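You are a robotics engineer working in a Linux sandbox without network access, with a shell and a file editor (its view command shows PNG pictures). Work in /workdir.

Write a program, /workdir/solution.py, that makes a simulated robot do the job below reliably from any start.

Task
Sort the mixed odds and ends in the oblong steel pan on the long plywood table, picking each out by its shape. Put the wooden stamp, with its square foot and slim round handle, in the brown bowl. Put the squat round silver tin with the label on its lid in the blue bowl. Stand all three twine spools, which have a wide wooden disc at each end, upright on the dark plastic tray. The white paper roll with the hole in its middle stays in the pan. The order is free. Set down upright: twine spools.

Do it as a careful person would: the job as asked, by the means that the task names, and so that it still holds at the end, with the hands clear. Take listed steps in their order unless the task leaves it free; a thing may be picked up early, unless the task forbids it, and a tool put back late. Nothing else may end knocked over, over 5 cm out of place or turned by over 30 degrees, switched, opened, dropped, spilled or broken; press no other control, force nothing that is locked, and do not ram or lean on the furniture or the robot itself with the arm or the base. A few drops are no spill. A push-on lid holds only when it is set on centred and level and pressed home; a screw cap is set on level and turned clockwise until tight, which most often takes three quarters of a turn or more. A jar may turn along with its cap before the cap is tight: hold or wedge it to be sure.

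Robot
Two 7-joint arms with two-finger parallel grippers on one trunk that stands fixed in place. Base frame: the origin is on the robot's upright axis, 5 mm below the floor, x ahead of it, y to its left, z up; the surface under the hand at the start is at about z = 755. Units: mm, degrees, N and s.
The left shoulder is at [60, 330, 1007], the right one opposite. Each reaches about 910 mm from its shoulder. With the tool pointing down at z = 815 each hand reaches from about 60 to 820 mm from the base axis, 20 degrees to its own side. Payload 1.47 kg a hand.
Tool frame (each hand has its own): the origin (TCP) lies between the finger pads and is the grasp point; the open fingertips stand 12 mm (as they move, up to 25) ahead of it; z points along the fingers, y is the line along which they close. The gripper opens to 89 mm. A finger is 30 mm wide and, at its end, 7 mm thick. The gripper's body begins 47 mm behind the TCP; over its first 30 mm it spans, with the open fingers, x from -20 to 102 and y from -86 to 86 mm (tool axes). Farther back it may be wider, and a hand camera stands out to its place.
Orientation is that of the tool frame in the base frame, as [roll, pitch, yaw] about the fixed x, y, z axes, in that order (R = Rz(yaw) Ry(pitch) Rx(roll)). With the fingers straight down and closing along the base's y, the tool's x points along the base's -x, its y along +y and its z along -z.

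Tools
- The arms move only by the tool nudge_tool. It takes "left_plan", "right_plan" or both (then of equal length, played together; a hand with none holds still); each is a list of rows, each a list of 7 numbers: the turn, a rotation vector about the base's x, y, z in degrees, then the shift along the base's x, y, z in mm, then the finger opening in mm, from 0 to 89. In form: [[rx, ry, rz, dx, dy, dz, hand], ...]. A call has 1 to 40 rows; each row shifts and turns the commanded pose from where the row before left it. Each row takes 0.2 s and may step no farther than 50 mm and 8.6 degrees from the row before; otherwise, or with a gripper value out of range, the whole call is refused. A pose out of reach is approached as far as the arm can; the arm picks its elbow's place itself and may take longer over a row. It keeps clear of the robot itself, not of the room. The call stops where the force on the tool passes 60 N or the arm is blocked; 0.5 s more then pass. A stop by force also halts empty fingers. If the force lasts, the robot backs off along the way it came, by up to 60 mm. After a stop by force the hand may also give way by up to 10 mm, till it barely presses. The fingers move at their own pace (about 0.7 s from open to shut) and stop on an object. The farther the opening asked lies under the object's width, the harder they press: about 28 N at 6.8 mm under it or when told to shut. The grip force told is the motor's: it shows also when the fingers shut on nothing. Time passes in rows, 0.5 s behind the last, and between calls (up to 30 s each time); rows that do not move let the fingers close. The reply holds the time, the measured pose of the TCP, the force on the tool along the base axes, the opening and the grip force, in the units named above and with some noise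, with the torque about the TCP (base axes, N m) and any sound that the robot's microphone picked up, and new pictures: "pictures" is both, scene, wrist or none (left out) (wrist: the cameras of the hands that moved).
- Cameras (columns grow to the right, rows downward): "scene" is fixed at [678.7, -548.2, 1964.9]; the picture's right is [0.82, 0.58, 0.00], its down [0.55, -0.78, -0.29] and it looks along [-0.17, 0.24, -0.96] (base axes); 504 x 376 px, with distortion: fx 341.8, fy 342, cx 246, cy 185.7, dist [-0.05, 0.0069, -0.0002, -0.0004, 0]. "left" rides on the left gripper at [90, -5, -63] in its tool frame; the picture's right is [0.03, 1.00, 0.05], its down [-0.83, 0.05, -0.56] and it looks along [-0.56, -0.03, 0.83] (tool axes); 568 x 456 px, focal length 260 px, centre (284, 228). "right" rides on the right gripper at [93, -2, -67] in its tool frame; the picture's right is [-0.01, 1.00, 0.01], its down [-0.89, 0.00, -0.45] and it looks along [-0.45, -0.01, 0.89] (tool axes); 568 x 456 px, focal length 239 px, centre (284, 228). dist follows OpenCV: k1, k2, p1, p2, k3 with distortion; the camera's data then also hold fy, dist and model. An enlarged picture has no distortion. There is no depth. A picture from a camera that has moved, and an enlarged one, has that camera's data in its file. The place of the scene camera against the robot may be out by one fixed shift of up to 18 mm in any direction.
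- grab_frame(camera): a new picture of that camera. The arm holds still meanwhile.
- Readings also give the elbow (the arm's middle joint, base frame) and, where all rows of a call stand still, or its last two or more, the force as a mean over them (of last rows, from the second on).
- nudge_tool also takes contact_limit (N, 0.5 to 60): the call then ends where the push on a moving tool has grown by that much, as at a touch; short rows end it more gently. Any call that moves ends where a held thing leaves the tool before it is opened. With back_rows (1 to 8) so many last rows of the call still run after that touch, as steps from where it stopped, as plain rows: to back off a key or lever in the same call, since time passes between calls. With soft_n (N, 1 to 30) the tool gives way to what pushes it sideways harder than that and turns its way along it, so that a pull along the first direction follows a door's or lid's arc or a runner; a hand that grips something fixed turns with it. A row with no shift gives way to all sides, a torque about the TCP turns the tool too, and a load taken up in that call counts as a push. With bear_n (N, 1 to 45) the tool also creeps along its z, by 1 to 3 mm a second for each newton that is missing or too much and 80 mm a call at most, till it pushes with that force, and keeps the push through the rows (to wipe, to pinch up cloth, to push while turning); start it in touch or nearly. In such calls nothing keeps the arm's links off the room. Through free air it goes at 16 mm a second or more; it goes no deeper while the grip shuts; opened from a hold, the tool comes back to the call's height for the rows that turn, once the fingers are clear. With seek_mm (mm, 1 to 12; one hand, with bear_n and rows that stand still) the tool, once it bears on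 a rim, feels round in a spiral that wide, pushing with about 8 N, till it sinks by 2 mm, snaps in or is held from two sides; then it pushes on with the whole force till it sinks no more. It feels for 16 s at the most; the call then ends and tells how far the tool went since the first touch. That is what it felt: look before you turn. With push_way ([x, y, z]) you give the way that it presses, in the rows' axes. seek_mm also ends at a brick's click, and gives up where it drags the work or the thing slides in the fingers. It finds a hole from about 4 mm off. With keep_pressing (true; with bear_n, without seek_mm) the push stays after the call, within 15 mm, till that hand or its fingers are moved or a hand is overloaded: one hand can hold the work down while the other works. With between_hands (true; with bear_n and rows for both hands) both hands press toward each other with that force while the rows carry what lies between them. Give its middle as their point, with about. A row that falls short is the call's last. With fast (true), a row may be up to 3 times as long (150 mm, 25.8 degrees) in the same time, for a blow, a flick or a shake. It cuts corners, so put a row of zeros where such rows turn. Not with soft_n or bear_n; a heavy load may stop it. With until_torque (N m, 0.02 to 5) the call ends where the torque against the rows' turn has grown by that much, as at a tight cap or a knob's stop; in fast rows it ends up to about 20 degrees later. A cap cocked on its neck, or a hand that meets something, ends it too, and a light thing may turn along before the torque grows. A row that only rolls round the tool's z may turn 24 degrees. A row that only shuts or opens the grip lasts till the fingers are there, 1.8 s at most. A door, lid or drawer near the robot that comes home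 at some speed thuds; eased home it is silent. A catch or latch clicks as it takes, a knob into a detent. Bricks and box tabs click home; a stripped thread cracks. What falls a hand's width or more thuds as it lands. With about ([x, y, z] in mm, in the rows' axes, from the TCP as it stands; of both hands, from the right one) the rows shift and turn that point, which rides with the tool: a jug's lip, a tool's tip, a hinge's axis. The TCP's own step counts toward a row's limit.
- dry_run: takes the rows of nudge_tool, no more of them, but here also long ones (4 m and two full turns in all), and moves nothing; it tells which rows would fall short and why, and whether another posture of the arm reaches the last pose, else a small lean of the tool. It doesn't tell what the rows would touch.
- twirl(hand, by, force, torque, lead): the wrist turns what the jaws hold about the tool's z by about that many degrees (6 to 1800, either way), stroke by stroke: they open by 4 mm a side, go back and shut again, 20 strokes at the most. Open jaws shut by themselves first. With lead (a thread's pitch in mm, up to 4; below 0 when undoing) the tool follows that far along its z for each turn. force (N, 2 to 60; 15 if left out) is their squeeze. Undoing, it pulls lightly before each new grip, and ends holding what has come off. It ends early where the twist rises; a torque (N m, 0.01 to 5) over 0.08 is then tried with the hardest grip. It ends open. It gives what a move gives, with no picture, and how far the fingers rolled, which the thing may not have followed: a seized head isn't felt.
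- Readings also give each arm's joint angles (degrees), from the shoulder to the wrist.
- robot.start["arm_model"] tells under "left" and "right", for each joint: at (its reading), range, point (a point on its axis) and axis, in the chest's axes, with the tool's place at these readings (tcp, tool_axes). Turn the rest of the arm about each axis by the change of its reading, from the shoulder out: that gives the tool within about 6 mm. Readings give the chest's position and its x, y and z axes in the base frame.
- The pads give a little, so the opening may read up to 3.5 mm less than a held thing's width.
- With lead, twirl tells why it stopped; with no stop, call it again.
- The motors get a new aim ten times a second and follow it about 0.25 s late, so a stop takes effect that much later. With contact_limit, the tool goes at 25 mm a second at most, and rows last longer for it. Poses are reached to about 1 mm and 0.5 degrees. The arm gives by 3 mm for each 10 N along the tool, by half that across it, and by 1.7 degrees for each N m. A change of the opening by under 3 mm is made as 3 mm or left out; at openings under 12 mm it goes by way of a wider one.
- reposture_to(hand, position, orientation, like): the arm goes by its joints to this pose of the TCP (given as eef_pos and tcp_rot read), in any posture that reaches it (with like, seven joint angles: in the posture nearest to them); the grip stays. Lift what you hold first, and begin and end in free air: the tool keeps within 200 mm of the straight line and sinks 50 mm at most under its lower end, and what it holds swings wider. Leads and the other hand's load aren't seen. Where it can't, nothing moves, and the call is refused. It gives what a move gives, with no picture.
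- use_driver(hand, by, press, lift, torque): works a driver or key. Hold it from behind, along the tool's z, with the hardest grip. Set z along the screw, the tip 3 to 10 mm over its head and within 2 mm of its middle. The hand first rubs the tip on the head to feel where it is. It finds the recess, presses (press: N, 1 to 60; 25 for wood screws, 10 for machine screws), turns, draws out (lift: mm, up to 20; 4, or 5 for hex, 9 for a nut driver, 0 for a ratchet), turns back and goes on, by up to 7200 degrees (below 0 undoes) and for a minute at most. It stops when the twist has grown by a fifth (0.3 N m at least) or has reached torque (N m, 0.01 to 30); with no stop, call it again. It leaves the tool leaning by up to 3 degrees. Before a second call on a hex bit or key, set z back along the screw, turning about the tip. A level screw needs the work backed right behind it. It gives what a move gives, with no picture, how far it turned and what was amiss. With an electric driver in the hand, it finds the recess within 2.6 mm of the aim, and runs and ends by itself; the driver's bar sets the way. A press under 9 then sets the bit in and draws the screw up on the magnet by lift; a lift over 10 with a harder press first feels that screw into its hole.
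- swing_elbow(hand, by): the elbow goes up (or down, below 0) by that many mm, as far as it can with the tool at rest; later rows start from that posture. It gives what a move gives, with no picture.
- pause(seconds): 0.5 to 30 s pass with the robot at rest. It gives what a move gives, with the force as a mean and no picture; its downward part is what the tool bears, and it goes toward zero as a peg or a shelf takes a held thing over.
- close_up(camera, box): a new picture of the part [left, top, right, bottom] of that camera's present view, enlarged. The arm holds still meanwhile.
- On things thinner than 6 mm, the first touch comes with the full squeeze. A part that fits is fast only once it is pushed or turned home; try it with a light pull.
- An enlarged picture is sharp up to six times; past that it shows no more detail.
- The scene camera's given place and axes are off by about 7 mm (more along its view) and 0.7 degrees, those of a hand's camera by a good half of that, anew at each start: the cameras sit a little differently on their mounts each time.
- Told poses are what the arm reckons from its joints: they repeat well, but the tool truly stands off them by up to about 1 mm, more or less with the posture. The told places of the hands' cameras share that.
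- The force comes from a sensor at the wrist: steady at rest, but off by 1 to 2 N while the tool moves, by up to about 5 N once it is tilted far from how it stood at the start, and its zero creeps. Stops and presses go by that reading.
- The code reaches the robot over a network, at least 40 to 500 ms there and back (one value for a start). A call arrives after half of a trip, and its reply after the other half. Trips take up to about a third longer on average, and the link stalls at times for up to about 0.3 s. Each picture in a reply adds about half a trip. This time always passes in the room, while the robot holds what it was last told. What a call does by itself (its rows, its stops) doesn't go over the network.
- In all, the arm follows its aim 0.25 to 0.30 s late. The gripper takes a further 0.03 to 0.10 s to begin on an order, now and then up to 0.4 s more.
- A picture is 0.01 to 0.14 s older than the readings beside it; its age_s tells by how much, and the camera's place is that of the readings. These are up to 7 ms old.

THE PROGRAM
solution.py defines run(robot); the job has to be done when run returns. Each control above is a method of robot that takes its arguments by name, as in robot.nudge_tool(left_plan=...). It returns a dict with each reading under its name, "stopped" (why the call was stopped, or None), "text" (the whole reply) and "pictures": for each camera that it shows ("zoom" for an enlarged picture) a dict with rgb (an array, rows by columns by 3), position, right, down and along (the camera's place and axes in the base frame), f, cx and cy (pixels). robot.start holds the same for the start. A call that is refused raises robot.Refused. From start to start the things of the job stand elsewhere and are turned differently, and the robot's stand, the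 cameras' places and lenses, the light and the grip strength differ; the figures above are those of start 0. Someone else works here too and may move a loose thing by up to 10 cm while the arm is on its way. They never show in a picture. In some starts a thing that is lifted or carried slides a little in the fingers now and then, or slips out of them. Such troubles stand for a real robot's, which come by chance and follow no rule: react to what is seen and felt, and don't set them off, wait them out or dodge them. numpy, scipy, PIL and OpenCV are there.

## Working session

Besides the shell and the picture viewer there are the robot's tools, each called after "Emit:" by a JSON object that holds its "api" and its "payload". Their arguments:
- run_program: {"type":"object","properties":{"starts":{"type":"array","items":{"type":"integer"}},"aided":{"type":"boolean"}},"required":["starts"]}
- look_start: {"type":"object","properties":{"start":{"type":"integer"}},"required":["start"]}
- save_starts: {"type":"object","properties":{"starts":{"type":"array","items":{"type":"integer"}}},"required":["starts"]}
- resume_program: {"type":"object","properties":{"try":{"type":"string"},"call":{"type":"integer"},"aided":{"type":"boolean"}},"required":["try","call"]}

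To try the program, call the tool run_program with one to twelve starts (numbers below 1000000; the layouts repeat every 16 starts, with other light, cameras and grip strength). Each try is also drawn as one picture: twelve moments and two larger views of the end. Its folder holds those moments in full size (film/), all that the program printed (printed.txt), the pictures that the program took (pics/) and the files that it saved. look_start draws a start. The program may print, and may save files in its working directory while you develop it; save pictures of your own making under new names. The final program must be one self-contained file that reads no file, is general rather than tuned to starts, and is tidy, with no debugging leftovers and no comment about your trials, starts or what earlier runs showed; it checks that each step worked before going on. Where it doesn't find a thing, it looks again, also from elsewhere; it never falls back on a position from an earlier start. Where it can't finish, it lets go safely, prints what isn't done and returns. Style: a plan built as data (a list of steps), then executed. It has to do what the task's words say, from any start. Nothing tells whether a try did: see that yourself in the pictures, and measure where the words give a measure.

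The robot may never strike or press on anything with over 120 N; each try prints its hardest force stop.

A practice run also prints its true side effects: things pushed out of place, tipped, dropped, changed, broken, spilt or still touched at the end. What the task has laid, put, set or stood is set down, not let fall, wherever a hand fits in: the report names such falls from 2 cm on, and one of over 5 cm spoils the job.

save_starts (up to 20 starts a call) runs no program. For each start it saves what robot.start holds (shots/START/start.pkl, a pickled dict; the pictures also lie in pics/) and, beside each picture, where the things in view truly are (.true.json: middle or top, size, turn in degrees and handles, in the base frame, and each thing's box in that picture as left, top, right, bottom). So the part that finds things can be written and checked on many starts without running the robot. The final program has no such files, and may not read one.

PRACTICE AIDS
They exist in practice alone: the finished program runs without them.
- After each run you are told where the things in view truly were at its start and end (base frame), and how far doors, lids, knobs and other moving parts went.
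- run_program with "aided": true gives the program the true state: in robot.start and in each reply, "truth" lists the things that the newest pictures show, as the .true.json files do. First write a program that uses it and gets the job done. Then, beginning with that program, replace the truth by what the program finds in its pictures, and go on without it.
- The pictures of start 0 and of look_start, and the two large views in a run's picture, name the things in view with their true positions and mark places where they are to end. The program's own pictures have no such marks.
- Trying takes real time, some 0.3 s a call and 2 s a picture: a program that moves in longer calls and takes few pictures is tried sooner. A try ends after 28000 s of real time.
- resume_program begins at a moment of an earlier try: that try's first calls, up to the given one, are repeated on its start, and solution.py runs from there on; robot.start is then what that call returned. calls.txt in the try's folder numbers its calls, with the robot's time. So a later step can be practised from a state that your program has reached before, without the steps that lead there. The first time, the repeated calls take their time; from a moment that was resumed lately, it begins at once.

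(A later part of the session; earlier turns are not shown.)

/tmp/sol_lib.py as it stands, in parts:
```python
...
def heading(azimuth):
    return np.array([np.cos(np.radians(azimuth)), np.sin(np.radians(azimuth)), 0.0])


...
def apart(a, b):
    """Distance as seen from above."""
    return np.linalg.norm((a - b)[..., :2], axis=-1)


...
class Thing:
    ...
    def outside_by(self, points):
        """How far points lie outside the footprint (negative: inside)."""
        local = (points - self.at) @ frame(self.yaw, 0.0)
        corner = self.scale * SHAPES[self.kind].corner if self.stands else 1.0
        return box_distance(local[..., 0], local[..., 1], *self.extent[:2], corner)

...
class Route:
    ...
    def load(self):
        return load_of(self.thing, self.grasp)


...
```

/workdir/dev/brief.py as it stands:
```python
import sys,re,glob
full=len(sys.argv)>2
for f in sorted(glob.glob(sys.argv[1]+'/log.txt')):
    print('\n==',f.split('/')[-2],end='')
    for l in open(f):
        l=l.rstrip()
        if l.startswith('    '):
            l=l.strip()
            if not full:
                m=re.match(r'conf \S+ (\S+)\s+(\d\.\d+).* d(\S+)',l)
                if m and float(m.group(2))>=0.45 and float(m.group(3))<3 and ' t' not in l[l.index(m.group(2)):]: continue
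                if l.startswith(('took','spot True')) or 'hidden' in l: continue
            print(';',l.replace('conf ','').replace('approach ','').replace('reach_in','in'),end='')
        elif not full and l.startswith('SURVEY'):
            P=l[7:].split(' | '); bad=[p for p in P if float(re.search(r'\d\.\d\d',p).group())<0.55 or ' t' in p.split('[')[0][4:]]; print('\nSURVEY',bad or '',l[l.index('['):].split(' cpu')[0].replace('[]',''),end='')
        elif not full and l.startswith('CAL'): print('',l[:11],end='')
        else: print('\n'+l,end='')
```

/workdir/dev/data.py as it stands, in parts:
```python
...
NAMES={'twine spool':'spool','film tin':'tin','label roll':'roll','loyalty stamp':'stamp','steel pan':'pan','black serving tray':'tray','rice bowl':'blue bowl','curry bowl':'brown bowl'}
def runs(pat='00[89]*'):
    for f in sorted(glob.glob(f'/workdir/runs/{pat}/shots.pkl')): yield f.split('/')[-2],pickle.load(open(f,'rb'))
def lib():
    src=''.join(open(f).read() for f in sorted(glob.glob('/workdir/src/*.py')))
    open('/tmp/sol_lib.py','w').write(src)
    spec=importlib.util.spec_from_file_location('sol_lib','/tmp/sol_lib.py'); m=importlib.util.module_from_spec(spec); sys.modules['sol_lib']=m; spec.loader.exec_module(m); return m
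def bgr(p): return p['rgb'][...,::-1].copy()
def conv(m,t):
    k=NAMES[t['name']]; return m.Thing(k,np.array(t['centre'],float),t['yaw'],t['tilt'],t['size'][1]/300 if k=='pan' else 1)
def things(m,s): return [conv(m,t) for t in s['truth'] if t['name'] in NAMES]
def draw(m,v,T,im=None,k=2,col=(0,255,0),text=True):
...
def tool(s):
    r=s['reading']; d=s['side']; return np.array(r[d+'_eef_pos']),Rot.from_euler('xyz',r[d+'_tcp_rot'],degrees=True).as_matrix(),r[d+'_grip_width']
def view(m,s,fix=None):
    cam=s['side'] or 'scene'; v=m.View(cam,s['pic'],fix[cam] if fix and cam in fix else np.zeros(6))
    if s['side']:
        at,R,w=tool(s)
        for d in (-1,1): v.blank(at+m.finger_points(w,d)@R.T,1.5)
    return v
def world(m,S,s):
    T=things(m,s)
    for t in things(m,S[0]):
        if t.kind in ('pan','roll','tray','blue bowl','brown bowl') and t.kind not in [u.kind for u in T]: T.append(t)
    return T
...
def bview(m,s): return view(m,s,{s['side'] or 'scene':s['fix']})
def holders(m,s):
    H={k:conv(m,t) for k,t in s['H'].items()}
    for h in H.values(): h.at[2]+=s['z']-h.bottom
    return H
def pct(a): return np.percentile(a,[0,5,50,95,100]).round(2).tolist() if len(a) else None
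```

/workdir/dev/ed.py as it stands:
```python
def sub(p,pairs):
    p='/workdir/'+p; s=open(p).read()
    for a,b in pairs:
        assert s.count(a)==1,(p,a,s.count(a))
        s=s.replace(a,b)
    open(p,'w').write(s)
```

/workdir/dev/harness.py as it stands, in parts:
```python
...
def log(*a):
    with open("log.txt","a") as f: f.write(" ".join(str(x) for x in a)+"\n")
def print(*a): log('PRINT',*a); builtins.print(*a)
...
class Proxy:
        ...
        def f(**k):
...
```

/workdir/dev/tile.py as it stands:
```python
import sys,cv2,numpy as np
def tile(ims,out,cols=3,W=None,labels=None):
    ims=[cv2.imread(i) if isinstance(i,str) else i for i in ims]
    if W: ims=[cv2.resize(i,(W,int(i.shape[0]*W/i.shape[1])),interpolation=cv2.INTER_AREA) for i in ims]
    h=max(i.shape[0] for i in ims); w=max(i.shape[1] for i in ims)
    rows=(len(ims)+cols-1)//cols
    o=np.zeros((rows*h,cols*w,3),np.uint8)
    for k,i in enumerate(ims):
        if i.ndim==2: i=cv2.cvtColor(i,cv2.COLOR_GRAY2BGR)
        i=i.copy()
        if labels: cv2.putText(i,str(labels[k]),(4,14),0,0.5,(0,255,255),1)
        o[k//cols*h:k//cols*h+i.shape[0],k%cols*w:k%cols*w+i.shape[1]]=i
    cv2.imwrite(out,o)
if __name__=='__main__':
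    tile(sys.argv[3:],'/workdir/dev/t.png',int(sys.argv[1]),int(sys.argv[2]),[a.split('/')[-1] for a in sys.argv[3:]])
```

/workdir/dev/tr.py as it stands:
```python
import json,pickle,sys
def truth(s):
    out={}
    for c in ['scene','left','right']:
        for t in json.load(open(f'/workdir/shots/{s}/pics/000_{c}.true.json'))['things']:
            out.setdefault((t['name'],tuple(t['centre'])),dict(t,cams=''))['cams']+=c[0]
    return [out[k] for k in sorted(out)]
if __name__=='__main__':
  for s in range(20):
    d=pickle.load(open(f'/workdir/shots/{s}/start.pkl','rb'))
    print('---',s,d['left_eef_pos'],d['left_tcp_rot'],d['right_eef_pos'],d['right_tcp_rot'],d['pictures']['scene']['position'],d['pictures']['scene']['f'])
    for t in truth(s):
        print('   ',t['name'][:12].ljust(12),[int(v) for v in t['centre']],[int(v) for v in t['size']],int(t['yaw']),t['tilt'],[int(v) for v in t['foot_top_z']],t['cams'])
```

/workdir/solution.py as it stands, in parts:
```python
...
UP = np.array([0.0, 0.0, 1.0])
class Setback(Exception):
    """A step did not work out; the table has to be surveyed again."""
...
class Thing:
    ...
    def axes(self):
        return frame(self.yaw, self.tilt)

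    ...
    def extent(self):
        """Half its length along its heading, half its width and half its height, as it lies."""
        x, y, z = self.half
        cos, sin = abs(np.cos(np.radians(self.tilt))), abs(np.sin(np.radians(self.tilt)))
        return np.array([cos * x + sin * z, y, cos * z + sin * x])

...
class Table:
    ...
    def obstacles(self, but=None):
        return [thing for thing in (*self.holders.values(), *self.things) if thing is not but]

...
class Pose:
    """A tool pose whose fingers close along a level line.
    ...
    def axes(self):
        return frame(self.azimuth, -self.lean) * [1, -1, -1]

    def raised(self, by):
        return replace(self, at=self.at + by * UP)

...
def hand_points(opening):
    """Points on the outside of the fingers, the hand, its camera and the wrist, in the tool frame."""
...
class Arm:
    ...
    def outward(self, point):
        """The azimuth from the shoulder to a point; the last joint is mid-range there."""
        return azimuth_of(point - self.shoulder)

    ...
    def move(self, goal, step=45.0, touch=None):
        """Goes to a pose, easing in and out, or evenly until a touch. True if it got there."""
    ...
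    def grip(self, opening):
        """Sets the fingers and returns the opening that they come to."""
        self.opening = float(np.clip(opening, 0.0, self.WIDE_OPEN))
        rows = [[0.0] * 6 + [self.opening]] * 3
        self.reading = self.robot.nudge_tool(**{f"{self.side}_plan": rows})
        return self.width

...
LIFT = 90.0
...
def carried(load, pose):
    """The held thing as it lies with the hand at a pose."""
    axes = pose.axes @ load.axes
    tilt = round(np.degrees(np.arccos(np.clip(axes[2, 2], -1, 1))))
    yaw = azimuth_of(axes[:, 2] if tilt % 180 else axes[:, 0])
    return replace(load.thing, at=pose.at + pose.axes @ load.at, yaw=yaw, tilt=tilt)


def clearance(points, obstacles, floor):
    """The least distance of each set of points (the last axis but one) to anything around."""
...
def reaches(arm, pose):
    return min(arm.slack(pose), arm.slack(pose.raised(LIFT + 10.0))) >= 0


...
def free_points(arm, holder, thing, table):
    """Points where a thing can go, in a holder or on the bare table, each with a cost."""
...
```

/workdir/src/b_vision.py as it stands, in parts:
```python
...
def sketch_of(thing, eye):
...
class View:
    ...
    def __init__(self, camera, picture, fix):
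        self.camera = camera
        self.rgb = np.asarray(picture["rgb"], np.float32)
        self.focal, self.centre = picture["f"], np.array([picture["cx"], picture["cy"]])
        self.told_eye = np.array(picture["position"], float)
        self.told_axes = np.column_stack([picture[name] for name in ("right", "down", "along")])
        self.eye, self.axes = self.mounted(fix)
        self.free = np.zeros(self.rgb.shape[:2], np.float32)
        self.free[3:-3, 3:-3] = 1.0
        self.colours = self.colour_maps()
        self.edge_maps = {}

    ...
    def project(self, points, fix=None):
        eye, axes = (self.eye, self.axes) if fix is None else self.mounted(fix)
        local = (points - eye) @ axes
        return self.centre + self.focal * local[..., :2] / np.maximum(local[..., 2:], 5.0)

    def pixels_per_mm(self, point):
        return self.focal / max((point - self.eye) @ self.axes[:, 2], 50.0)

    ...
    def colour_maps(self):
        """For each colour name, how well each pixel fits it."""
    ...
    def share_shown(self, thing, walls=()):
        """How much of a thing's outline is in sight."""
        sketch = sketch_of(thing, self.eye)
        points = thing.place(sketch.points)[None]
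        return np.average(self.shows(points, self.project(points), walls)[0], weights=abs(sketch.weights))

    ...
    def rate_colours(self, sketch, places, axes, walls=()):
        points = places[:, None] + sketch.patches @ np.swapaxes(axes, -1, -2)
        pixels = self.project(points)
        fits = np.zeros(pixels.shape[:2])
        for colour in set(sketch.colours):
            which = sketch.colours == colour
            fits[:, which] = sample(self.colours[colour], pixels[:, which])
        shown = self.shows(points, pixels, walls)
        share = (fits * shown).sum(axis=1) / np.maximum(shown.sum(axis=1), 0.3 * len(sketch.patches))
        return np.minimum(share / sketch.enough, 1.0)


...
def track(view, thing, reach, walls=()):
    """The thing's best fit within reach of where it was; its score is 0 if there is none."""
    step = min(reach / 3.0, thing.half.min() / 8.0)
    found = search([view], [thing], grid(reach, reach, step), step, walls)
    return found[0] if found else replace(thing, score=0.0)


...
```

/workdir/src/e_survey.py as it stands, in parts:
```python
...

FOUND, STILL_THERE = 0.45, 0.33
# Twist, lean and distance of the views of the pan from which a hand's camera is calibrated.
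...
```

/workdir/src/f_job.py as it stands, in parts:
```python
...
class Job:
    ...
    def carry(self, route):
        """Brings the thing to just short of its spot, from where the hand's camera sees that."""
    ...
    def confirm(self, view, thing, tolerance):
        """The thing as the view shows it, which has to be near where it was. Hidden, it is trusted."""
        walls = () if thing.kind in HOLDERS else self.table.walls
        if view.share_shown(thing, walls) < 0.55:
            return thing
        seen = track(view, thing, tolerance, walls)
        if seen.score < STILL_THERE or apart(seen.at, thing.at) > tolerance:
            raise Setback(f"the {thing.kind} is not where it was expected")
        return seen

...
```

```bash
cd /workdir && python3 dev/brief.py 'runs/013*'
```

```text
== 013_start102
SURVEY ['brown 0.54']  CAL z 742.5
SURVEY  
 ROUTE stamp left lean 16 16 tw -1 open 43 merit 9.2 brown bowl; set dz 0.9 w 25.6
 ROUTE tin right lean 8 8 tw -16 open 68 merit 9.4 blue bowl; set dz 1.4 w 48.6
 ROUTE spool right lean 0 0 tw -7 open 62 merit 9.4 tray; set dz 0.1 w 42.9
 ROUTE spool right lean 0 0 tw -15 open 62 merit 10.0 tray; set dz -0.2 w 43.5
 ROUTE spool right lean 0 0 tw -5 open 62 merit 10.0 tray; set dz -0.7 w 42.2
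SURVEY  
PRINT Done: all things are seen in their places.
== 013_start103
SURVEY   CAL z 753.2
SURVEY  
 ROUTE tin left lean 0 0 tw 82 open 57 merit 4.1 blue bowl; set dz 1.9 w 49.6
 ROUTE spool left lean 8 8 tw -77 open 56 merit 7.7 tray; set dz -0.2 w 43.5
 ROUTE spool right lean 24 24 tw -29 open 62 merit 8.5 tray; set dz -0.0 w 43.5
 ROUTE spool right lean 24 24 tw 79 open 62 merit 7.7 tray; set dz -0.2 w 42.3
 ROUTE stamp right lean 0 0 tw -0 open 43 merit 10.0 brown bowl; set dz 0.5 w 24.9
SURVEY  
PRINT Done: all things are seen in their places.
== 013_start107
SURVEY   CAL z 746.9
SURVEY  
 ROUTE tin right lean 16 16 tw 12 open 58 merit 6.6 blue bowl
PRINT Starting afresh: the tin is not where it was expected
SURVEY  
 ROUTE spool left lean 0 0 tw 28 open 56 merit 8.6 tray; set dz 1.0 w 42.8
 ROUTE spool left lean 0 0 tw 27 open 62 merit 10.0 tray; set dz -0.4 w 43.6
 ROUTE spool left lean 16 16 tw 27 open 61 merit 9.1 tray; set dz 0.1 w 41.5
 ROUTE tin right lean 0 0 tw -10 open 68 merit 10.0 blue bowl; set dz 1.4 w 49.2
 ROUTE stamp left lean 0 0 tw 6 open 43 merit 10.0 brown bowl; set dz 0.7 w 25.2
SURVEY  
PRINT Done: all things are seen in their places.
== 013_start111
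SURVEY   CAL z 755.1
SURVEY  
 ROUTE tin right lean 8 8 tw -1 open 67 merit 9.6 blue bowl; set dz 1.2 w 49.6
 ROUTE stamp left lean 0 0 tw 39 open 43 merit 9.5 brown bowl; in stamp 0.57 d4.1; set dz 1.3 w 25.3
 ROUTE spool left lean 0 0 tw 15 open 62 merit 10.0 tray
PRINT Starting afresh: the spool is not where it was expected
SURVEY  
 ROUTE spool left lean 0 0 tw 33 open 62 merit 9.9 tray
PRINT Starting afresh: the spool is not where it was expected
SURVEY  
 ROUTE spool left lean 0 0 tw 4 open 62 merit 10.0 tray; set dz 0.4 w 42.0
 ROUTE spool left lean 0 0 tw 13 open 62 merit 10.0 tray; set dz -0.9 w 42.0
 ROUTE spool right lean 8 8 tw 2 open 62 merit 9.6 tray; set dz -0.5 w 43.5
SURVEY  
PRINT Done: all things are seen in their places.
```

```bash
cd /workdir/dev && cat > v_setback.py <<'EOF'
from data import *
ims=[];L=[]
for n,S in runs(sys.argv[1]):
    for i in range(1,len(S)):
        if S[i]['tag']=='survey' and S[i-1]['tag'].split()[0] in('approach','reach_in'):
            for j in (i-2,i-1): ims.append(bgr(S[j]['pic'])); L.append(f"{n[9:]} {j} {S[j]['tag']}")
tile(ims,'t.png',4 if len(ims)!=6 else 6,400 if len(ims)!=6 else 320,L)
EOF
python3 v_setback.py '013*'; grep -B4 afresh ../runs/013*/log.txt | cut -c1-110
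```

```text
../runs/013_start107/log.txt-    conf approach hidden pan
../runs/013_start107/log.txt-    conf approach hidden spool
../runs/013_start107/log.txt-    conf approach tin 0.56 d0.2
../runs/013_start107/log.txt- ROUTE tin right lean 16 16 tw 12 open 58 merit 6.6 blue bowl
../runs/013_start107/log.txt:PRINT Starting afresh: the tin is not where it was expected
--
../runs/013_start111/log.txt-    conf approach spool 0.73 d1.0
../runs/013_start111/log.txt-    conf approach spool 0.66 d1.3
../runs/013_start111/log.txt- ROUTE spool left lean 0 0 tw 15 open 62 merit 10.0 tray
../runs/013_start111/log.txt-    conf reach_in spool 0.71 d0.9
../runs/013_start111/log.txt:PRINT Starting afresh: the spool is not where it was expected
--
../runs/013_start111/log.txt-    conf approach spool 0.73 d1.2
../runs/013_start111/log.txt-    conf approach spool 0.64 d0.8
../runs/013_start111/log.txt- ROUTE spool left lean 0 0 tw 33 open 62 merit 9.9 tray
../runs/013_start111/log.txt-    conf reach_in spool 0.66 d1.1
../runs/013_start111/log.txt:PRINT Starting afresh: the spool is not where it was expected
```

View /workdir/dev/t.png

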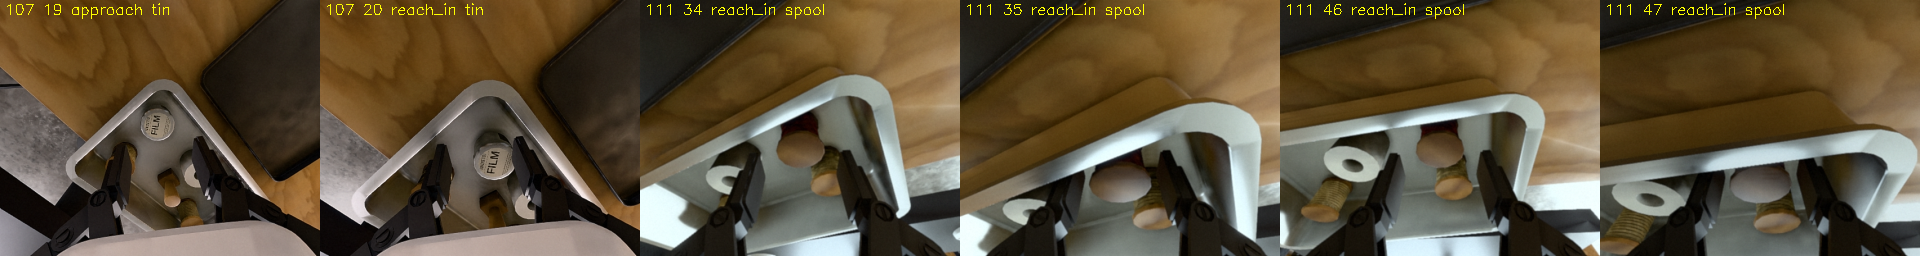

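```bash
cd /workdir/dev && python3 - <<'EOF'
from ed import sub
sub('src/b_vision.py',[
('return np.minimum(share / sketch.enough, 1.0)','return np.clip(share / sketch.enough, self.least_colour_fit, 1.0)'),
('''        self.colours = self.colour_maps()
''','''        self.colours, self.least_colour_fit = self.colour_maps(), 0.0
''')])
EOF
cat > b_conf.py <<'EOF'
from data import *
import collections,time
from dataclasses import replace
from tr import truth
from multiprocessing import Pool
m=lib(); cv2.setNumThreads(1)
def job(f):
    S=pickle.load(open(f,'rb')); st=int(f.split('start')[1].split('/')[0]); T=[conv(m,t) for t in truth(st)]; out=[]; rng=np.random.default_rng(0); cnt=collections.Counter()
    W=[t for t in T if t.kind=='pan']
    for i,s in enumerate(S):
        ph=s['tag'].split()
        if ph[0] not in('approach','reach_in'): continue
        at,R,w=tool(s); t=min([t for t in T if t.kind==ph[1]],key=lambda t:m.apart(t.at,at))
        h=at[2]-t.top; lv='low' if h<15 else 'mid' if h<55 else 'high'; cnt[id(t),lv]+=1
        if m.apart(t.at,at)>10 or cnt[id(t),lv]>3: continue
        v=bview(m,s)
        if v.share_shown(t,W)<0.55: continue
        fs=[replace(t,at=t.at+rng.uniform(16,50)*m.heading(rng.uniform(0,360))) for _ in range(3)]
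        fs=[u for u in fs if v.share_shown(u,W)>0.55 and W[0].outside_by(u.at)<-22 and min(m.apart(u.at,o.at) for o in T if o.kind in m.COUNTS)>15]
        for fl in (0,0.6,0.8,1):
            v.least_colour_fit=fl
            for u in [t]+fs:
                g=m.track(v,u,6,W); sc=g.score if m.apart(g.at,u.at)<6 else 0
                out.append((fl,lv,u is t,sc,draw(m,v,[g],k=1) if fl==0.8 and ((u is t and sc<0.42) or (u is not t and sc>0.33)) else None,f'{st} {i}'))
    return out
if __name__=='__main__':
    with Pool(2) as P: R=sum(P.map(job,sorted(glob.glob('/workdir/runs/01[0-3]*/shots.pkl')),1),[])
    D=collections.defaultdict(list)
    for r in R: D[r[:3]].append(r[3])
    for k in sorted(D): print(*k,len(D[k]),np.sort(D[k])[:9].round(2) if k[2] else pct(D[k]), (np.array(D[k])>0.33).mean().round(3))
    L=[r for r in R if r[4] is not None][:24]; tile([r[4] for r in L],'t.png',6,320,[f'{r[5]} {r[2]} {r[3]:.2f}' for r in L])
EOF
OMP_NUM_THREADS=1 python3 b_conf.py
```

```text
0 high False 199 [0.0, 0.0, 0.0, 0.0, 0.26] 0.0
0 high True 97 [0.   0.55 0.55 0.57 0.57 0.58 0.58 0.59 0.6 ] 0.99
0 low False 157 [0.0, 0.0, 0.0, 0.13, 0.32] 0.0
0 low True 91 [0.   0.   0.19 0.32 0.4  0.42 0.44 0.51 0.53] 0.956
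0 mid False 183 [0.0, 0.0, 0.0, 0.0, 0.27] 0.0
0 mid True 97 [0.   0.   0.   0.   0.   0.53 0.54 0.54 0.56] 0.948
0.6 high False 199 [0.0, 0.0, 0.0, 0.0, 0.26] 0.0
0.6 high True 97 [0.   0.55 0.55 0.57 0.57 0.58 0.58 0.59 0.6 ] 0.99
0.6 low False 157 [0.0, 0.0, 0.0, 0.16, 0.32] 0.0
0.6 low True 91 [0.   0.38 0.4  0.42 0.44 0.44 0.46 0.51 0.53] 0.989
0.6 mid False 183 [0.0, 0.0, 0.0, 0.0, 0.27] 0.0
0.6 mid True 97 [0.   0.   0.   0.   0.1  0.53 0.54 0.54 0.56] 0.948
0.8 high False 199 [0.0, 0.0, 0.0, 0.13, 0.31] 0.0
0.8 high True 97 [0.   0.55 0.57 0.57 0.57 0.58 0.58 0.59 0.6 ] 0.99
0.8 low False 157 [0.0, 0.0, 0.0, 0.2, 0.32] 0.0
0.8 low True 91 [0.   0.51 0.51 0.52 0.53 0.54 0.55 0.55 0.55] 0.989
0.8 mid False 183 [0.0, 0.0, 0.0, 0.12, 0.27] 0.0
0.8 mid True 97 [0.   0.   0.   0.   0.13 0.52 0.53 0.54 0.56] 0.948
1 high False 199 [0.0, 0.0, 0.0, 0.18, 0.39] 0.015
1 high True 97 [0.   0.55 0.57 0.57 0.58 0.58 0.59 0.6  0.61] 0.99
1 low False 157 [0.0, 0.0, 0.0, 0.25, 0.39] 0.006
1 low True 91 [0.   0.53 0.53 0.57 0.57 0.58 0.58 0.59 0.6 ] 0.989
1 mid False 183 [0.0, 0.0, 0.0, 0.16, 0.32] 0.0
1 mid True 97 [0.   0.   0.   0.   0.17 0.53 0.54 0.56 0.58] 0.948
```

View /workdir/dev/t.png

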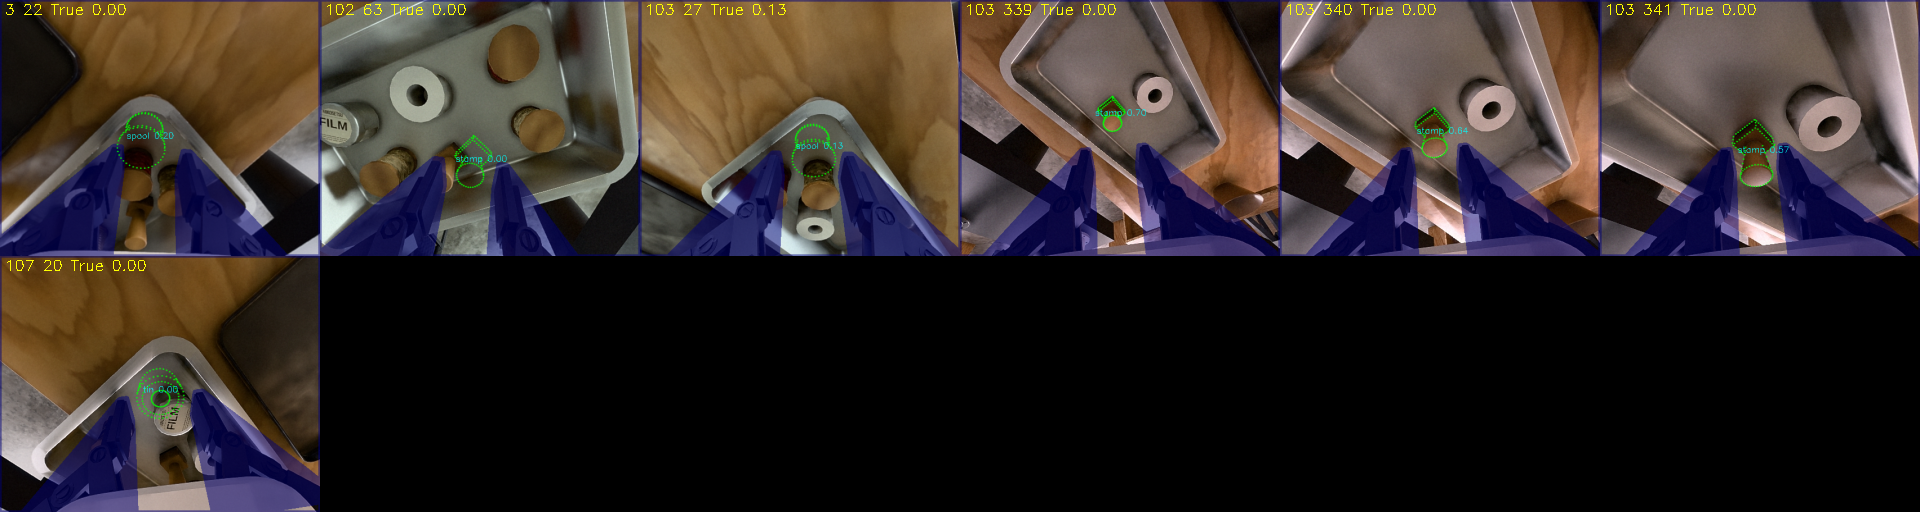

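```bash
cd /workdir/dev && python3 - <<'EOF'
from ed import sub
sub('src/f_job.py',[
('''            return thing
        seen = track(''','''            return thing
        # From this close, sheen and the hand's shadow may wash out the colours.
        view.least_colour_fit = 0.8
        seen = track(''')])
sub('src/e_survey.py',[('0.45, 0.33','0.45, 0.35')])
EOF
cat > fault.py <<'EOF'


# ---- dev: lays things on their sides once, to practise the recovery
def HOOK(job, robot):
    rng=np.random.default_rng(int(abs(robot.start['pictures']['scene']['position'][0])*10)); done=Counter(); carry=job.carry
    where={'spool':list(rng.permutation(['pan','table','tray'])),'stamp':[rng.choice(['pan','table'])],'tin':[rng.choice(['pan','table'])]}
    def faulty(route):
        k=route.thing.kind; arm=route.arm
        if done[k]>=len(where[k]) or not route.thing.stands or job.table.holders['pan'].outside_by(route.thing.at)>0: return carry(route)
        w=where[k][done[k]]; done[k]+=1; TAG[0]='fault'
        holder=None if w=='table' else job.table.holders[w]
        for lean in (route.grasp.pose.lean+d for d in (62,-62,56,-56)):
            for p,_ in free_points(arm,holder,route.thing,job.table)[:12]:
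                for tw in (0,30,-30,60,-60):
                    pose=Pose(np.zeros(3),arm.outward(p)+tw,lean); held=carried(route.load,pose); pose=replace(pose,at=p+(held.extent[2]+6)*UP-held.at)
                    while clearance(pose.at+hand_points(80)@pose.axes.T,job.table.obstacles(route.thing),job.table.z)<6: pose=pose.raised(3)
                    if -45<=lean<=72 and reaches(arm,pose):
                        log(' FAULT',k,w,'lean',lean); arm.move(pose.raised(LIFT),30.0); arm.move(pose,8.0,touch=5.0); arm.grip(80); arm.move(pose.raised(LIFT),30.0)
                        raise Setback('injected')
        log(' FAULT none',k,w); return carry(route)
    job.carry=faulty; job.ROUNDS=16
EOF
cd .. && cat src/*.py dev/harness.py dev/fault.py > solution.py && python3 -c "import solution"
```

```text
(no output)
```

Emit:
{"api": "run_program", "payload": {"starts": [0,6], "aided": true}}

```text
start 0: the program ran to its end; ended at 570 s after 246 calls; force stops 0; side effects: twine spool tipped; twine spool tipped; twine spool tipped; twine spool was dropped, not set down; twine spool was let fall 5 cm into its place; picture: runs/014_start0/film.png
truly, at the start (base frame, mm): loyalty stamp middle [525.0, -220.0, 788.0], turned 152.0 degrees; curry bowl middle [836.0, 83.0, 783.0], turned -166.0 degrees; film tin middle [641.0, -218.0, 777.0], turned -62.0 degrees; rice bowl middle [271.0, -674.0, 783.0], turned -106.0 degrees; twine spool middle [600.0, -171.0, 781.0], turned 78.0 degrees; black serving tray middle [801.0, -459.0, 763.0], turned -59.0 degrees; twine spool middle [511.0, -342.0, 781.0], turned -28.0 degrees; twine spool middle [467.0, -305.0, 781.0], turned 7.0 degrees; label roll middle [573.0, -293.0, 779.0], turned -47.0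 degrees; steel pan middle [549.0, -267.0, 789.0], turned -47.0 degrees
truly, at the end (base frame, mm): loyalty stamp middle [838.0, 84.0, 789.0], turned 180.0 degrees; curry bowl middle [836.0, 83.0, 783.0], turned -166.0 degrees; film tin middle [370.0, -517.0, 780.0], turned -55.0 degrees; rice bowl middle [271.0, -674.0, 783.0], turned -106.0 degrees; twine spool middle [885.0, -364.0, 781.0], turned -135.0 degrees; black serving tray middle [801.0, -459.0, 763.0], turned -59.0 degrees; twine spool middle [478.0, -373.0, 780.0], turned -60.0 degrees; twine spool middle [878.0, -487.0, 781.0], turned -137.0 degrees
Starting afresh: injected
Starting afresh: the right hand was stopped on its way
Starting afresh: the right hand was stopped on its way
Starting afresh: injected
Starting afresh: injected
Starting afresh: the tin is not where it was expected
Starting afresh: injected
Not done: a spool is not where it belongs (tray); a tin is not where it belongs (blue bowl)

start 6: the program ran to its end; ended at 1032 s after 443 calls; force stops 0; side effects: twine spool tipped; twine spool tipped; twine spool tipped; film tin was let fall 4 cm into its place; picture: runs/014_start6/film.png
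truly, at the start (base frame, mm): loyalty stamp middle [443.0, -300.0, 776.0], turned -28.0 degrees; curry bowl middle [722.0, -12.0, 771.0], turned -133.0 degrees; film tin middle [593.0, -297.0, 764.0], turned -175.0 degrees; rice bowl middle [363.0, -696.0, 771.0], turned 48.0 degrees; twine spool middle [534.0, -255.0, 769.0], turned -17.0 degrees; black serving tray middle [743.0, -580.0, 751.0], turned -62.0 degrees; twine spool middle [439.0, -414.0, 769.0], turned 21.0 degrees; twine spool middle [389.0, -358.0, 769.0], turned 91.0 degrees; label roll middle [513.0, -355.0, 767.0], turned -53.0 degrees; steel pan middle [492.0, -327.0, 777.0], turned -53.0 degrees
truly, at the end (base frame, mm): loyalty stamp middle [726.0, -10.0, 764.0], turned -69.0 degrees; curry bowl middle [728.0, -10.0, 771.0], turned -129.0 degrees; film tin middle [465.0, -338.0, 772.0], turned 157.0 degrees; rice bowl middle [363.0, -696.0, 771.0], turned 48.0 degrees; twine spool middle [847.0, -593.0, 769.0], turned 107.0 degrees; black serving tray middle [743.0, -580.0, 751.0], turned -62.0 degrees; twine spool middle [832.0, -500.0, 769.0], turned -178.0 degrees; twine spool middle [738.0, -641.0, 769.0], turned 65.0 degrees
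Starting afresh: the stamp is not where it was expected
Starting afresh: injected
Starting afresh: injected
Starting afresh: injected
Starting afresh: injected
Starting afresh: injected
Not done: a tin was not found
```

```bash
cd /workdir && python3 dev/brief.py 'runs/014*' | cut -c1-420
```

```text
== 014_start0
SURVEY ['tin 0.64 e0,-5,-0 y0/-62.0 t180/0 [] cpu 13 pics 5']  CAL z 754.9
SURVEY  
 ROUTE stamp left lean 32 32 tw 2 open 43 merit 8.4 brown bowl
 FAULT none stamp pan; set dz 1.6 w 24.8; let_go stamp 0.65 e-0,-0,-1 d3.5
 ROUTE spool right lean 0 0 tw -4 open 62 merit 10.0 tray
 FAULT spool pan lean 62
PRINT Starting afresh: injected
SURVEY ['spool 0.70 e-2,0,-3 y30/-60.0 t90/90', 'tin 0.63 e-0,-1,-1 y0/-62.0 t180/0 [] cpu 17 pics 36'] ; spool 0.63 e-7,-5,-3 y30/-60.0 t90/90 d6.7
 ROUTE spool right lean -16 62 tw 35 open 50 merit -1.3 tray; in spool 0.60 e-5,-4,-3 y30/-60.0 t90/90 d1.6; STOP in spool stopped in row 8 (right hand): the force on the tool changed by as much as was asked; the commanded pose now lies on the []
PRINT Starting afresh: the right hand was stopped on its way
SURVEY ['spool 0.71 e-2,0,-3 y30/-60.0 t90/90', 'tin 0.64 e-1,-2,-1 y0/-62.0 t180/0 [] cpu 17 pics 46'] ; spool 0.63 e-7,-5,-3 y30/-60.0 t90/90 d6.7
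 ROUTE spool right lean -16 62 tw 35 open 50 merit -3.3 tray; in spool 0.61 e-5,-4,-3 y30/-60.0 t90/90 d1.7; STOP in spool stopped in row 8 (right hand): the force on the tool changed by as much as was asked; the commanded pose now lies on the []
PRINT Starting afresh: the right hand was stopped on its way
SURVEY ['spool 0.71 e-2,-0,-3 y30/-60.0 t90/90', 'tin 0.65 e-1,-2,-1 y0/-62.0 t180/0 [] cpu 17 pics 56'] ; spool 0.65 e-3,-1,-3 y31/-60.0 t90/90 d1.7
 ROUTE spool right lean 0 0 tw -34 open 62 merit 9.9 tray
 FAULT spool tray lean 62
PRINT Starting afresh: injected
SURVEY ['spool 0.71 e-2,-0,-3 y30/-60.0 t90/90', 'spool 0.69 e-2,-1,1 y162/-108.0 t90/90', 'tin 0.65 e-1,-2,-1 y0/-62.0 t180/0 [] cpu 17 pics 68'] ; spool 0.65 e-0,-1,1 y162/-108.0 t90/90 d1.5
 ROUTE spool right lean -16 62 tw -4 open 63 merit 9.2 tray; in spool 0.64 e1,-1,1 y161/-108.0 t90/90 d1.0; in spool 0.65 e3,-1,1 y162/-108.0 t90/90 d3.2; set dz -0.4 w 44.1; let_go spool 0.84 e-1,1,-0 y0/-137.0 t0/180 d4.0; tin 0.58 e-1,-1,-1 y0/-62.0 t180/0 d0.8
 ROUTE spool right lean 0 0 tw 74 open 62 merit 8.9 tray
 FAULT spool table lean 62
PRINT Starting afresh: injected
SURVEY ['spool 0.76 e-1,-2,-0 y0/-137.0 t0/180', 'spool 0.68 e-1,-1,1 y30/-60.0 t90/90', 'spool 0.67 e-3,1,1 y27/-62.0 t90/90', 'tin 0.62 e-1,-2,-1 y0/-62.0 t180/0 [] cpu 20 pics 86'] ; spool 0.59 e0,-0,1 y27/-62.0 t90/90 d3.1
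 ROUTE spool right lean -16 62 tw 59 open 62 merit 9.0 tray; in spool 0.70 e0,0,1 y27/-62.0 t90/90 d0.2; in spool 0.60 e-0,0,1 y27/-62.0 t90/90 d0.2; set dz -1.2 w 44.1; let_go spool 0.88 e-2,-0,-0 y0/-135.0 t0/180 d1.1; tin 0.55 e-1,-2,-1 y0/-62.0 t180/0 d0.2
 ROUTE tin right lean 0 0 tw -5 open 68 merit 9.8 blue bowl
PRINT Starting afresh: the tin is not where it was expected
SURVEY ['spool 0.76 e-1,-2,-0 y0/-137.0 t0/180', 'spool 0.76 e-1,-3,-0 y0/-135.0 t0/180', 'spool 0.67 e-1,-0,1 y30/-60.0 t90/90', 'tin 0.60 e-0,-2,-1 y0/-62.0 t180/0 [] cpu 21 pics 103'] ; tin 0.59 e-0,-2,-1 y0/-62.0 t180/0 d0.4
 ROUTE tin right lean 0 0 tw -46 open 68 merit 9.9 blue bowl; in tin 0.59 e-1,-1,-1 y0/-62.0 t180/0 d0.6; in tin 0.57 e-2,0,-1 y0/-62.0 t180/0 d2.7
 FAULT tin table lean 62
PRINT Starting afresh: injected
SURVEY ['spool 0.76 e-1,-2,-0 y0/-137.0 t0/180', 'spool 0.76 e-1,-3,-0 y0/-135.0 t0/180', 'spool 0.67 e-1,-0,1 y30/-60.0 t90/90', 'tin 0.52 e128,108,4 y120/-55.0 t90/90 [] cpu 37 pics 124'] 
PRINT Not done: a spool is not where it belongs (tray); a tin is not where it belongs (blue bowl)
== 014_start6
SURVEY ['tin 0.66 e3,1,12 y0/-175.0 t180/0 [] cpu 11 pics 5']  CAL z 742.4
SURVEY  
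 ROUTE stamp left lean 16 16 tw -1 open 43 merit 9.2 brown bowl
PRINT Starting afresh: the stamp is not where it was expected
SURVEY  
 ROUTE stamp right lean 16 16 tw 56 open 43 merit 9.0 brown bowl
 FAULT stamp table lean 72
PRINT Starting afresh: injected
SURVEY ['stamp 0.65 e-0,4,2 y172/-99.0 t94/94'] ; stamp 0.68 e1,1,2 y170/-99.0 t94/94 d3.4
 ROUTE stamp right lean 16 16 tw 63 open 50 merit 7.4 brown bowl; in stamp 0.73 e2,1,2 y170/-99.0 t94/94 d0.6; in stamp 0.56 e3,1,2 y170/-99.0 t94/94 d1.3; set dz 4.6 w 32.1; let_go stamp 0.61 e-1,0,0 y-159/-69.0 t94/90 d5.4
 ROUTE tin right lean 8 8 tw -16 open 68 merit 9.3 blue bowl
 FAULT tin pan lean 70; STOP fault stopped in row 12 (right hand): the force on the tool changed by as much as was asked; the commanded pose now lies on th []
PRINT Starting afresh: injected
SURVEY ["stamp 0.54 e0,-3,0 y200/-69.0 t94/90 ['tin'] cpu 50 pics 85"] ['tin']
 ROUTE spool right lean 0 0 tw -7 open 61 merit 9.3 tray
 FAULT spool tray lean 62
PRINT Starting afresh: injected
SURVEY ['spool 0.70 e-0,-1,0 y145/55.0 t90/90', "stamp 0.54 e1,-3,0 y200/-69.0 t94/90 ['tin'] cpu 56 pics 125"] ['tin']; spool 0.66 e-0,-0,0 y146/55.0 t90/90 d0.2
 ROUTE spool right lean -16 62 tw -10 open 62 merit 9.2 tray; in spool 0.63 e1,-1,0 y145/55.0 t90/90 d1.4; in spool 0.62 e3,-2,0 y145/55.0 t90/90 d3.3; set dz -0.1 w 44.0; let_go spool 0.89 e0,1,-1 y0/65.0 t0/180 d2.5
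 ROUTE spool right lean 0 0 tw -21 open 62 merit 10.0 tray
 FAULT spool table lean 62
PRINT Starting afresh: injected
SURVEY ['spool 0.76 e-4,-2,-1 y0/65.0 t0/180', 'spool 0.58 e-2,2,0 y-12/76.0 t90/90', "stamp 0.53 e1,-3,0 y200/-69.0 t94/90 ['tin'] cpu 54 pics 171"] ['tin']; spool 0.54 e-1,1,0 y-13/76.0 t90/90 d1.6
 ROUTE spool right lean -16 62 tw 53 open 59 merit 8.5 tray; in spool 0.68 e1,1,0 y-14/76.0 t90/90 d1.5; in spool 0.68 e2,1,0 y-14/76.0 t90/90 d2.4; set dz 1.6 w 43.5; let_go spool 0.89 e0,2,-1 y0/107.0 t0/180 d1.7
 ROUTE spool right lean 0 0 tw -12 open 62 merit 10.0 tray
 FAULT spool pan lean 62
PRINT Starting afresh: injected
SURVEY ['spool 0.77 e-3,-2,-1 y0/107.0 t0/180', 'spool 0.76 e-1,-1,-1 y0/65.0 t0/180', 'spool 0.75 e0,3,0 y62/152.0 t90/90', "stamp 0.55 e0,-3,0 y200/-69.0 t94/90 ['tin'] cpu 55 pics 217"] ['tin']; spool 0.57 e0,1,0 y62/152.0 t90/90 d2.0
 ROUTE spool right lean -16 62 tw 67 open 55 merit 6.7 tray; in spool 0.53 e-0,2,0 y62/152.0 t90/90 d1.1; in spool 0.54 e1,3,0 y61/152.0 t90/90 d1.9; set dz 0.7 w 43.5; let_go spool 0.89 e-0,2,-1 y0/-178.0 t0/180 d0.7
SURVEY ['spool 0.82 e-3,-2,-1 y0/-178.0 t0/180', 'spool 0.77 e-0,-2,-1 y0/65.0 t0/180', 'spool 0.77 e-3,-2,-1 y0/107.0 t0/180', "stamp 0.55 e1,-3,0 y200/-69.0 t94/90 ['tin'] cpu 56 pics 260"] ['tin']
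PRINT Not done: a tin was not found
```

```bash
cd /workdir/dev && python3 - <<'EOF'
from data import *
R=dict(runs('014*')); ims=[];L=[]
S=R['014_start0']
for i in (33,36,37,68,70,113,114,123): ims.append(bgr(S[i]['pic'])); L.append(f"0 {i} {S[i]['tag']}")
for i in range(104,124): print(i,S[i]['side'],[([int(x) for x in t['centre']],t['yaw'],t['tilt']) for t in S[i]['truth'] if NAMES.get(t['name'])=='tin'],end='; ')
S=R['014_start6']
for i in (48,217,218,219): ims.append(bgr(S[i]['pic'])); L.append(f"6 {i} {S[i]['tag']}")
tile(ims,'t.png',4,470,L)
EOF
```

```text
104 right [([576, -180, 777], -62.0, 0)]; 105 right [([576, -180, 777], -62.0, 0)]; 106 None [([370, -517, 780], -55.0, 90)]; 107 None [([370, -517, 780], -55.0, 90)]; 108 None [([370, -517, 780], -55.0, 90)]; 109 None [([370, -517, 780], -55.0, 90)]; 110 None [([370, -517, 780], -55.0, 90)]; 111 None [([370, -517, 780], -55.0, 90)]; 112 None [([370, -517, 780], -55.0, 90)]; 113 None [([370, -517, 780], -55.0, 90)]; 114 None [([370, -517, 780], -55.0, 90)]; 115 None [([370, -517, 780], -55.0, 90)]; 116 None [([370, -517, 780], -55.0, 90)]; 117 None [([370, -517, 780], -55.0, 90)]; 118 None [([370, -517, 780], -55.0, 90)]; 119 None [([370, -517, 780], -55.0, 90)]; 120 None [([370, -517, 780], -55.0, 90)]; 121 None [([370, -517, 780], -55.0, 90)]; 122 None [([370, -517, 780], -55.0, 90)]; 123 None [([370, -517, 780], -55.0, 90)]; 
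```

View /workdir/dev/t.png

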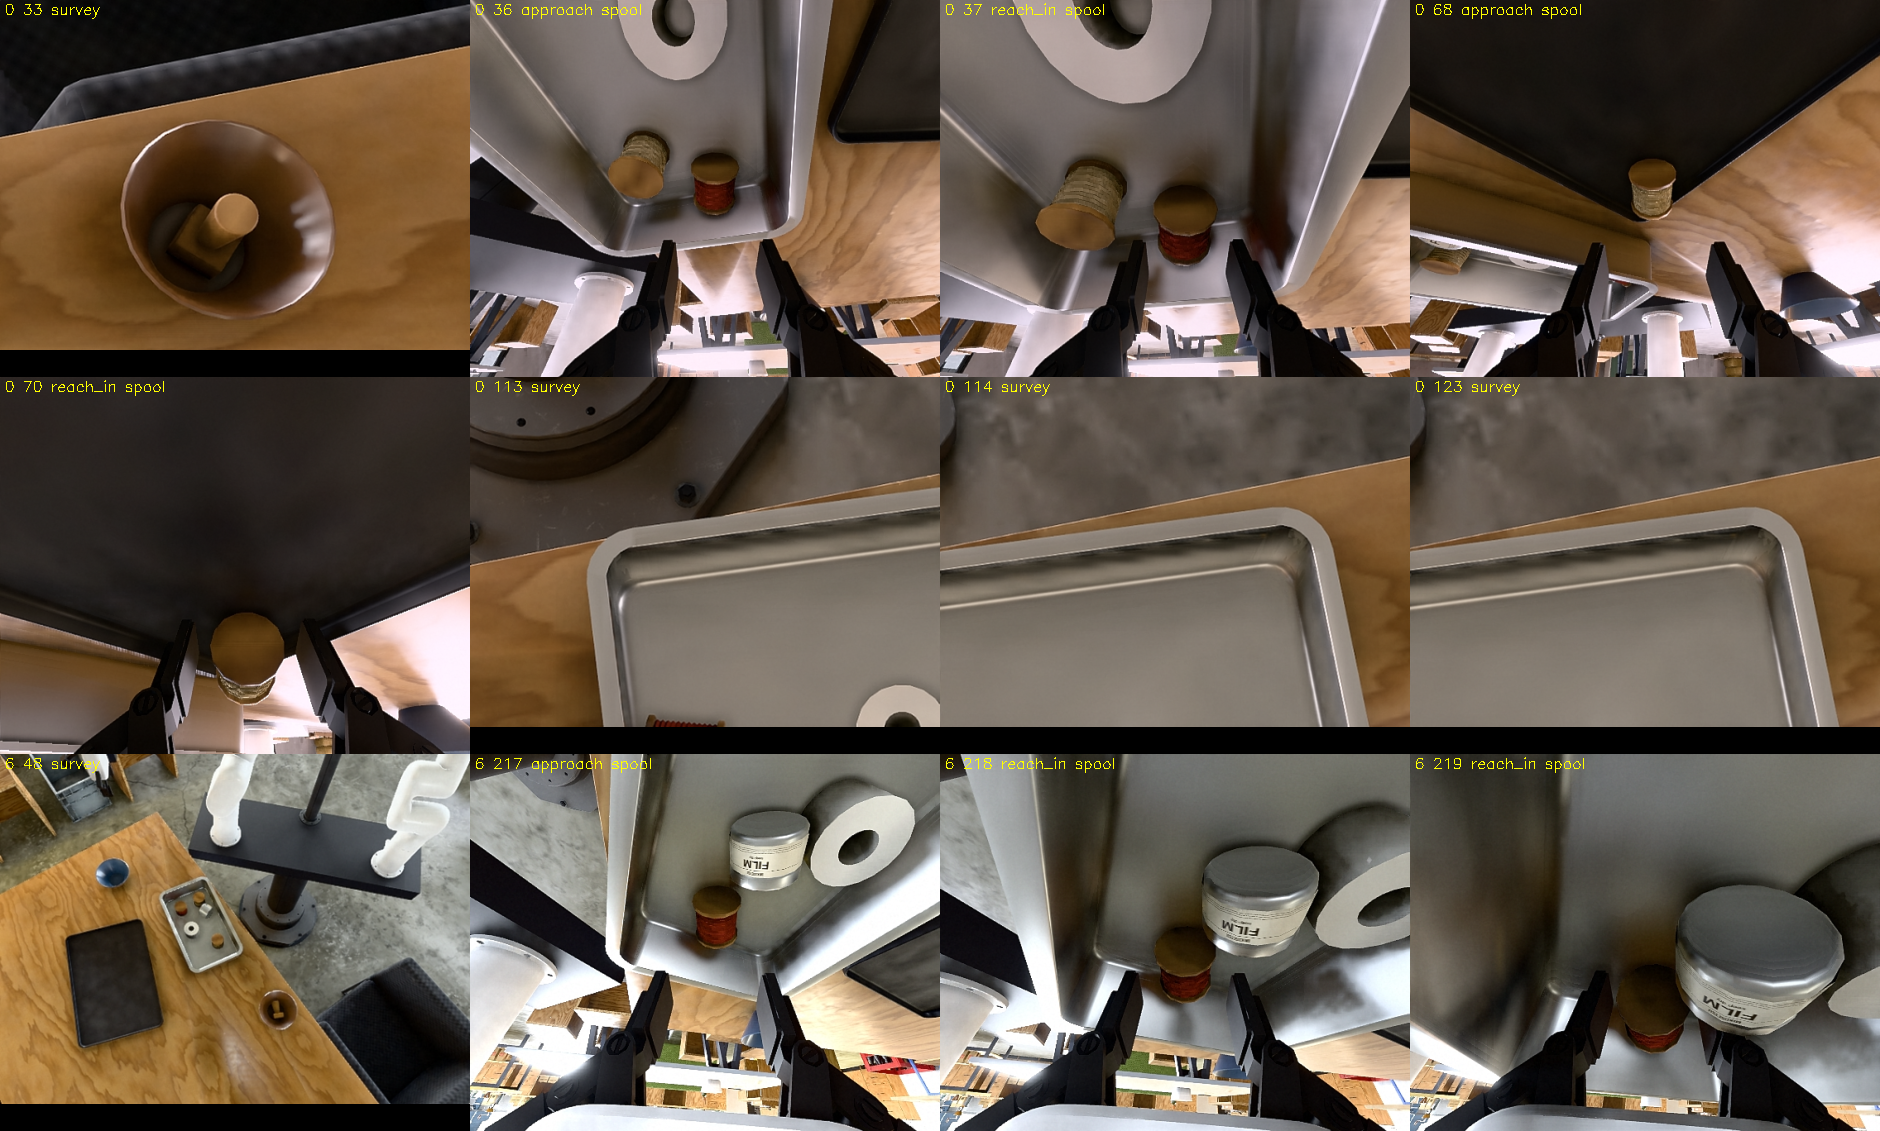

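```bash
cd /workdir/dev && cat > v_lying.py <<'EOF'
from data import *
from dataclasses import replace
import collections
m=lib(); ims=[];L=[]; kind=sys.argv[2]; c=collections.Counter()
for n,S in runs(sys.argv[1]):
    for i,s in enumerate(S):
        T=things(m,s); W=[t for t in world(m,S,s) if t.kind in('pan','blue bowl','brown bowl')]
        for t in T:
            if t.kind==kind and 60<t.tilt<120:
                v=bview(m,s); k=v.pixels_per_mm(t.at); key=(n,s['side'],round(k*3),tuple((t.at//20).tolist()),tuple((v.eye//50).tolist())); 
                if k<0.7 or c[key]: continue
                t.yaw+=90; c[key]+=1
                if v.share_shown(t,W)<0.3: continue
                f=max((m.track(v,replace(t,yaw=t.yaw+d),5,W) for d in (0,180)),key=lambda f:f.score); p=v.project(t.at); r=int(45*k); sk=m.sketch_of(f,v.eye); col=v.rate_colours(sk,f.at[None],f.axes*f.scale,W)[0]
                for T_ in ([],[f]):
                    im=draw(m,v,T_,k=3,text=False); ims.append(cv2.resize(cv2.getRectSubPix(im,(6*r,6*r),(3*float(p[0]),3*float(p[1]))),(230,230),interpolation=cv2.INTER_AREA))
                L+=[f"{n[9:]} {i} {s['side']}",f"{f.score:.2f} c{col:.2f} s{v.share_shown(t,W):.2f}"]
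tile(ims[:32],'t.png',8,230,L[:32])
EOF
python3 v_lying.py '014*' tin
```

```text
(no output)
```

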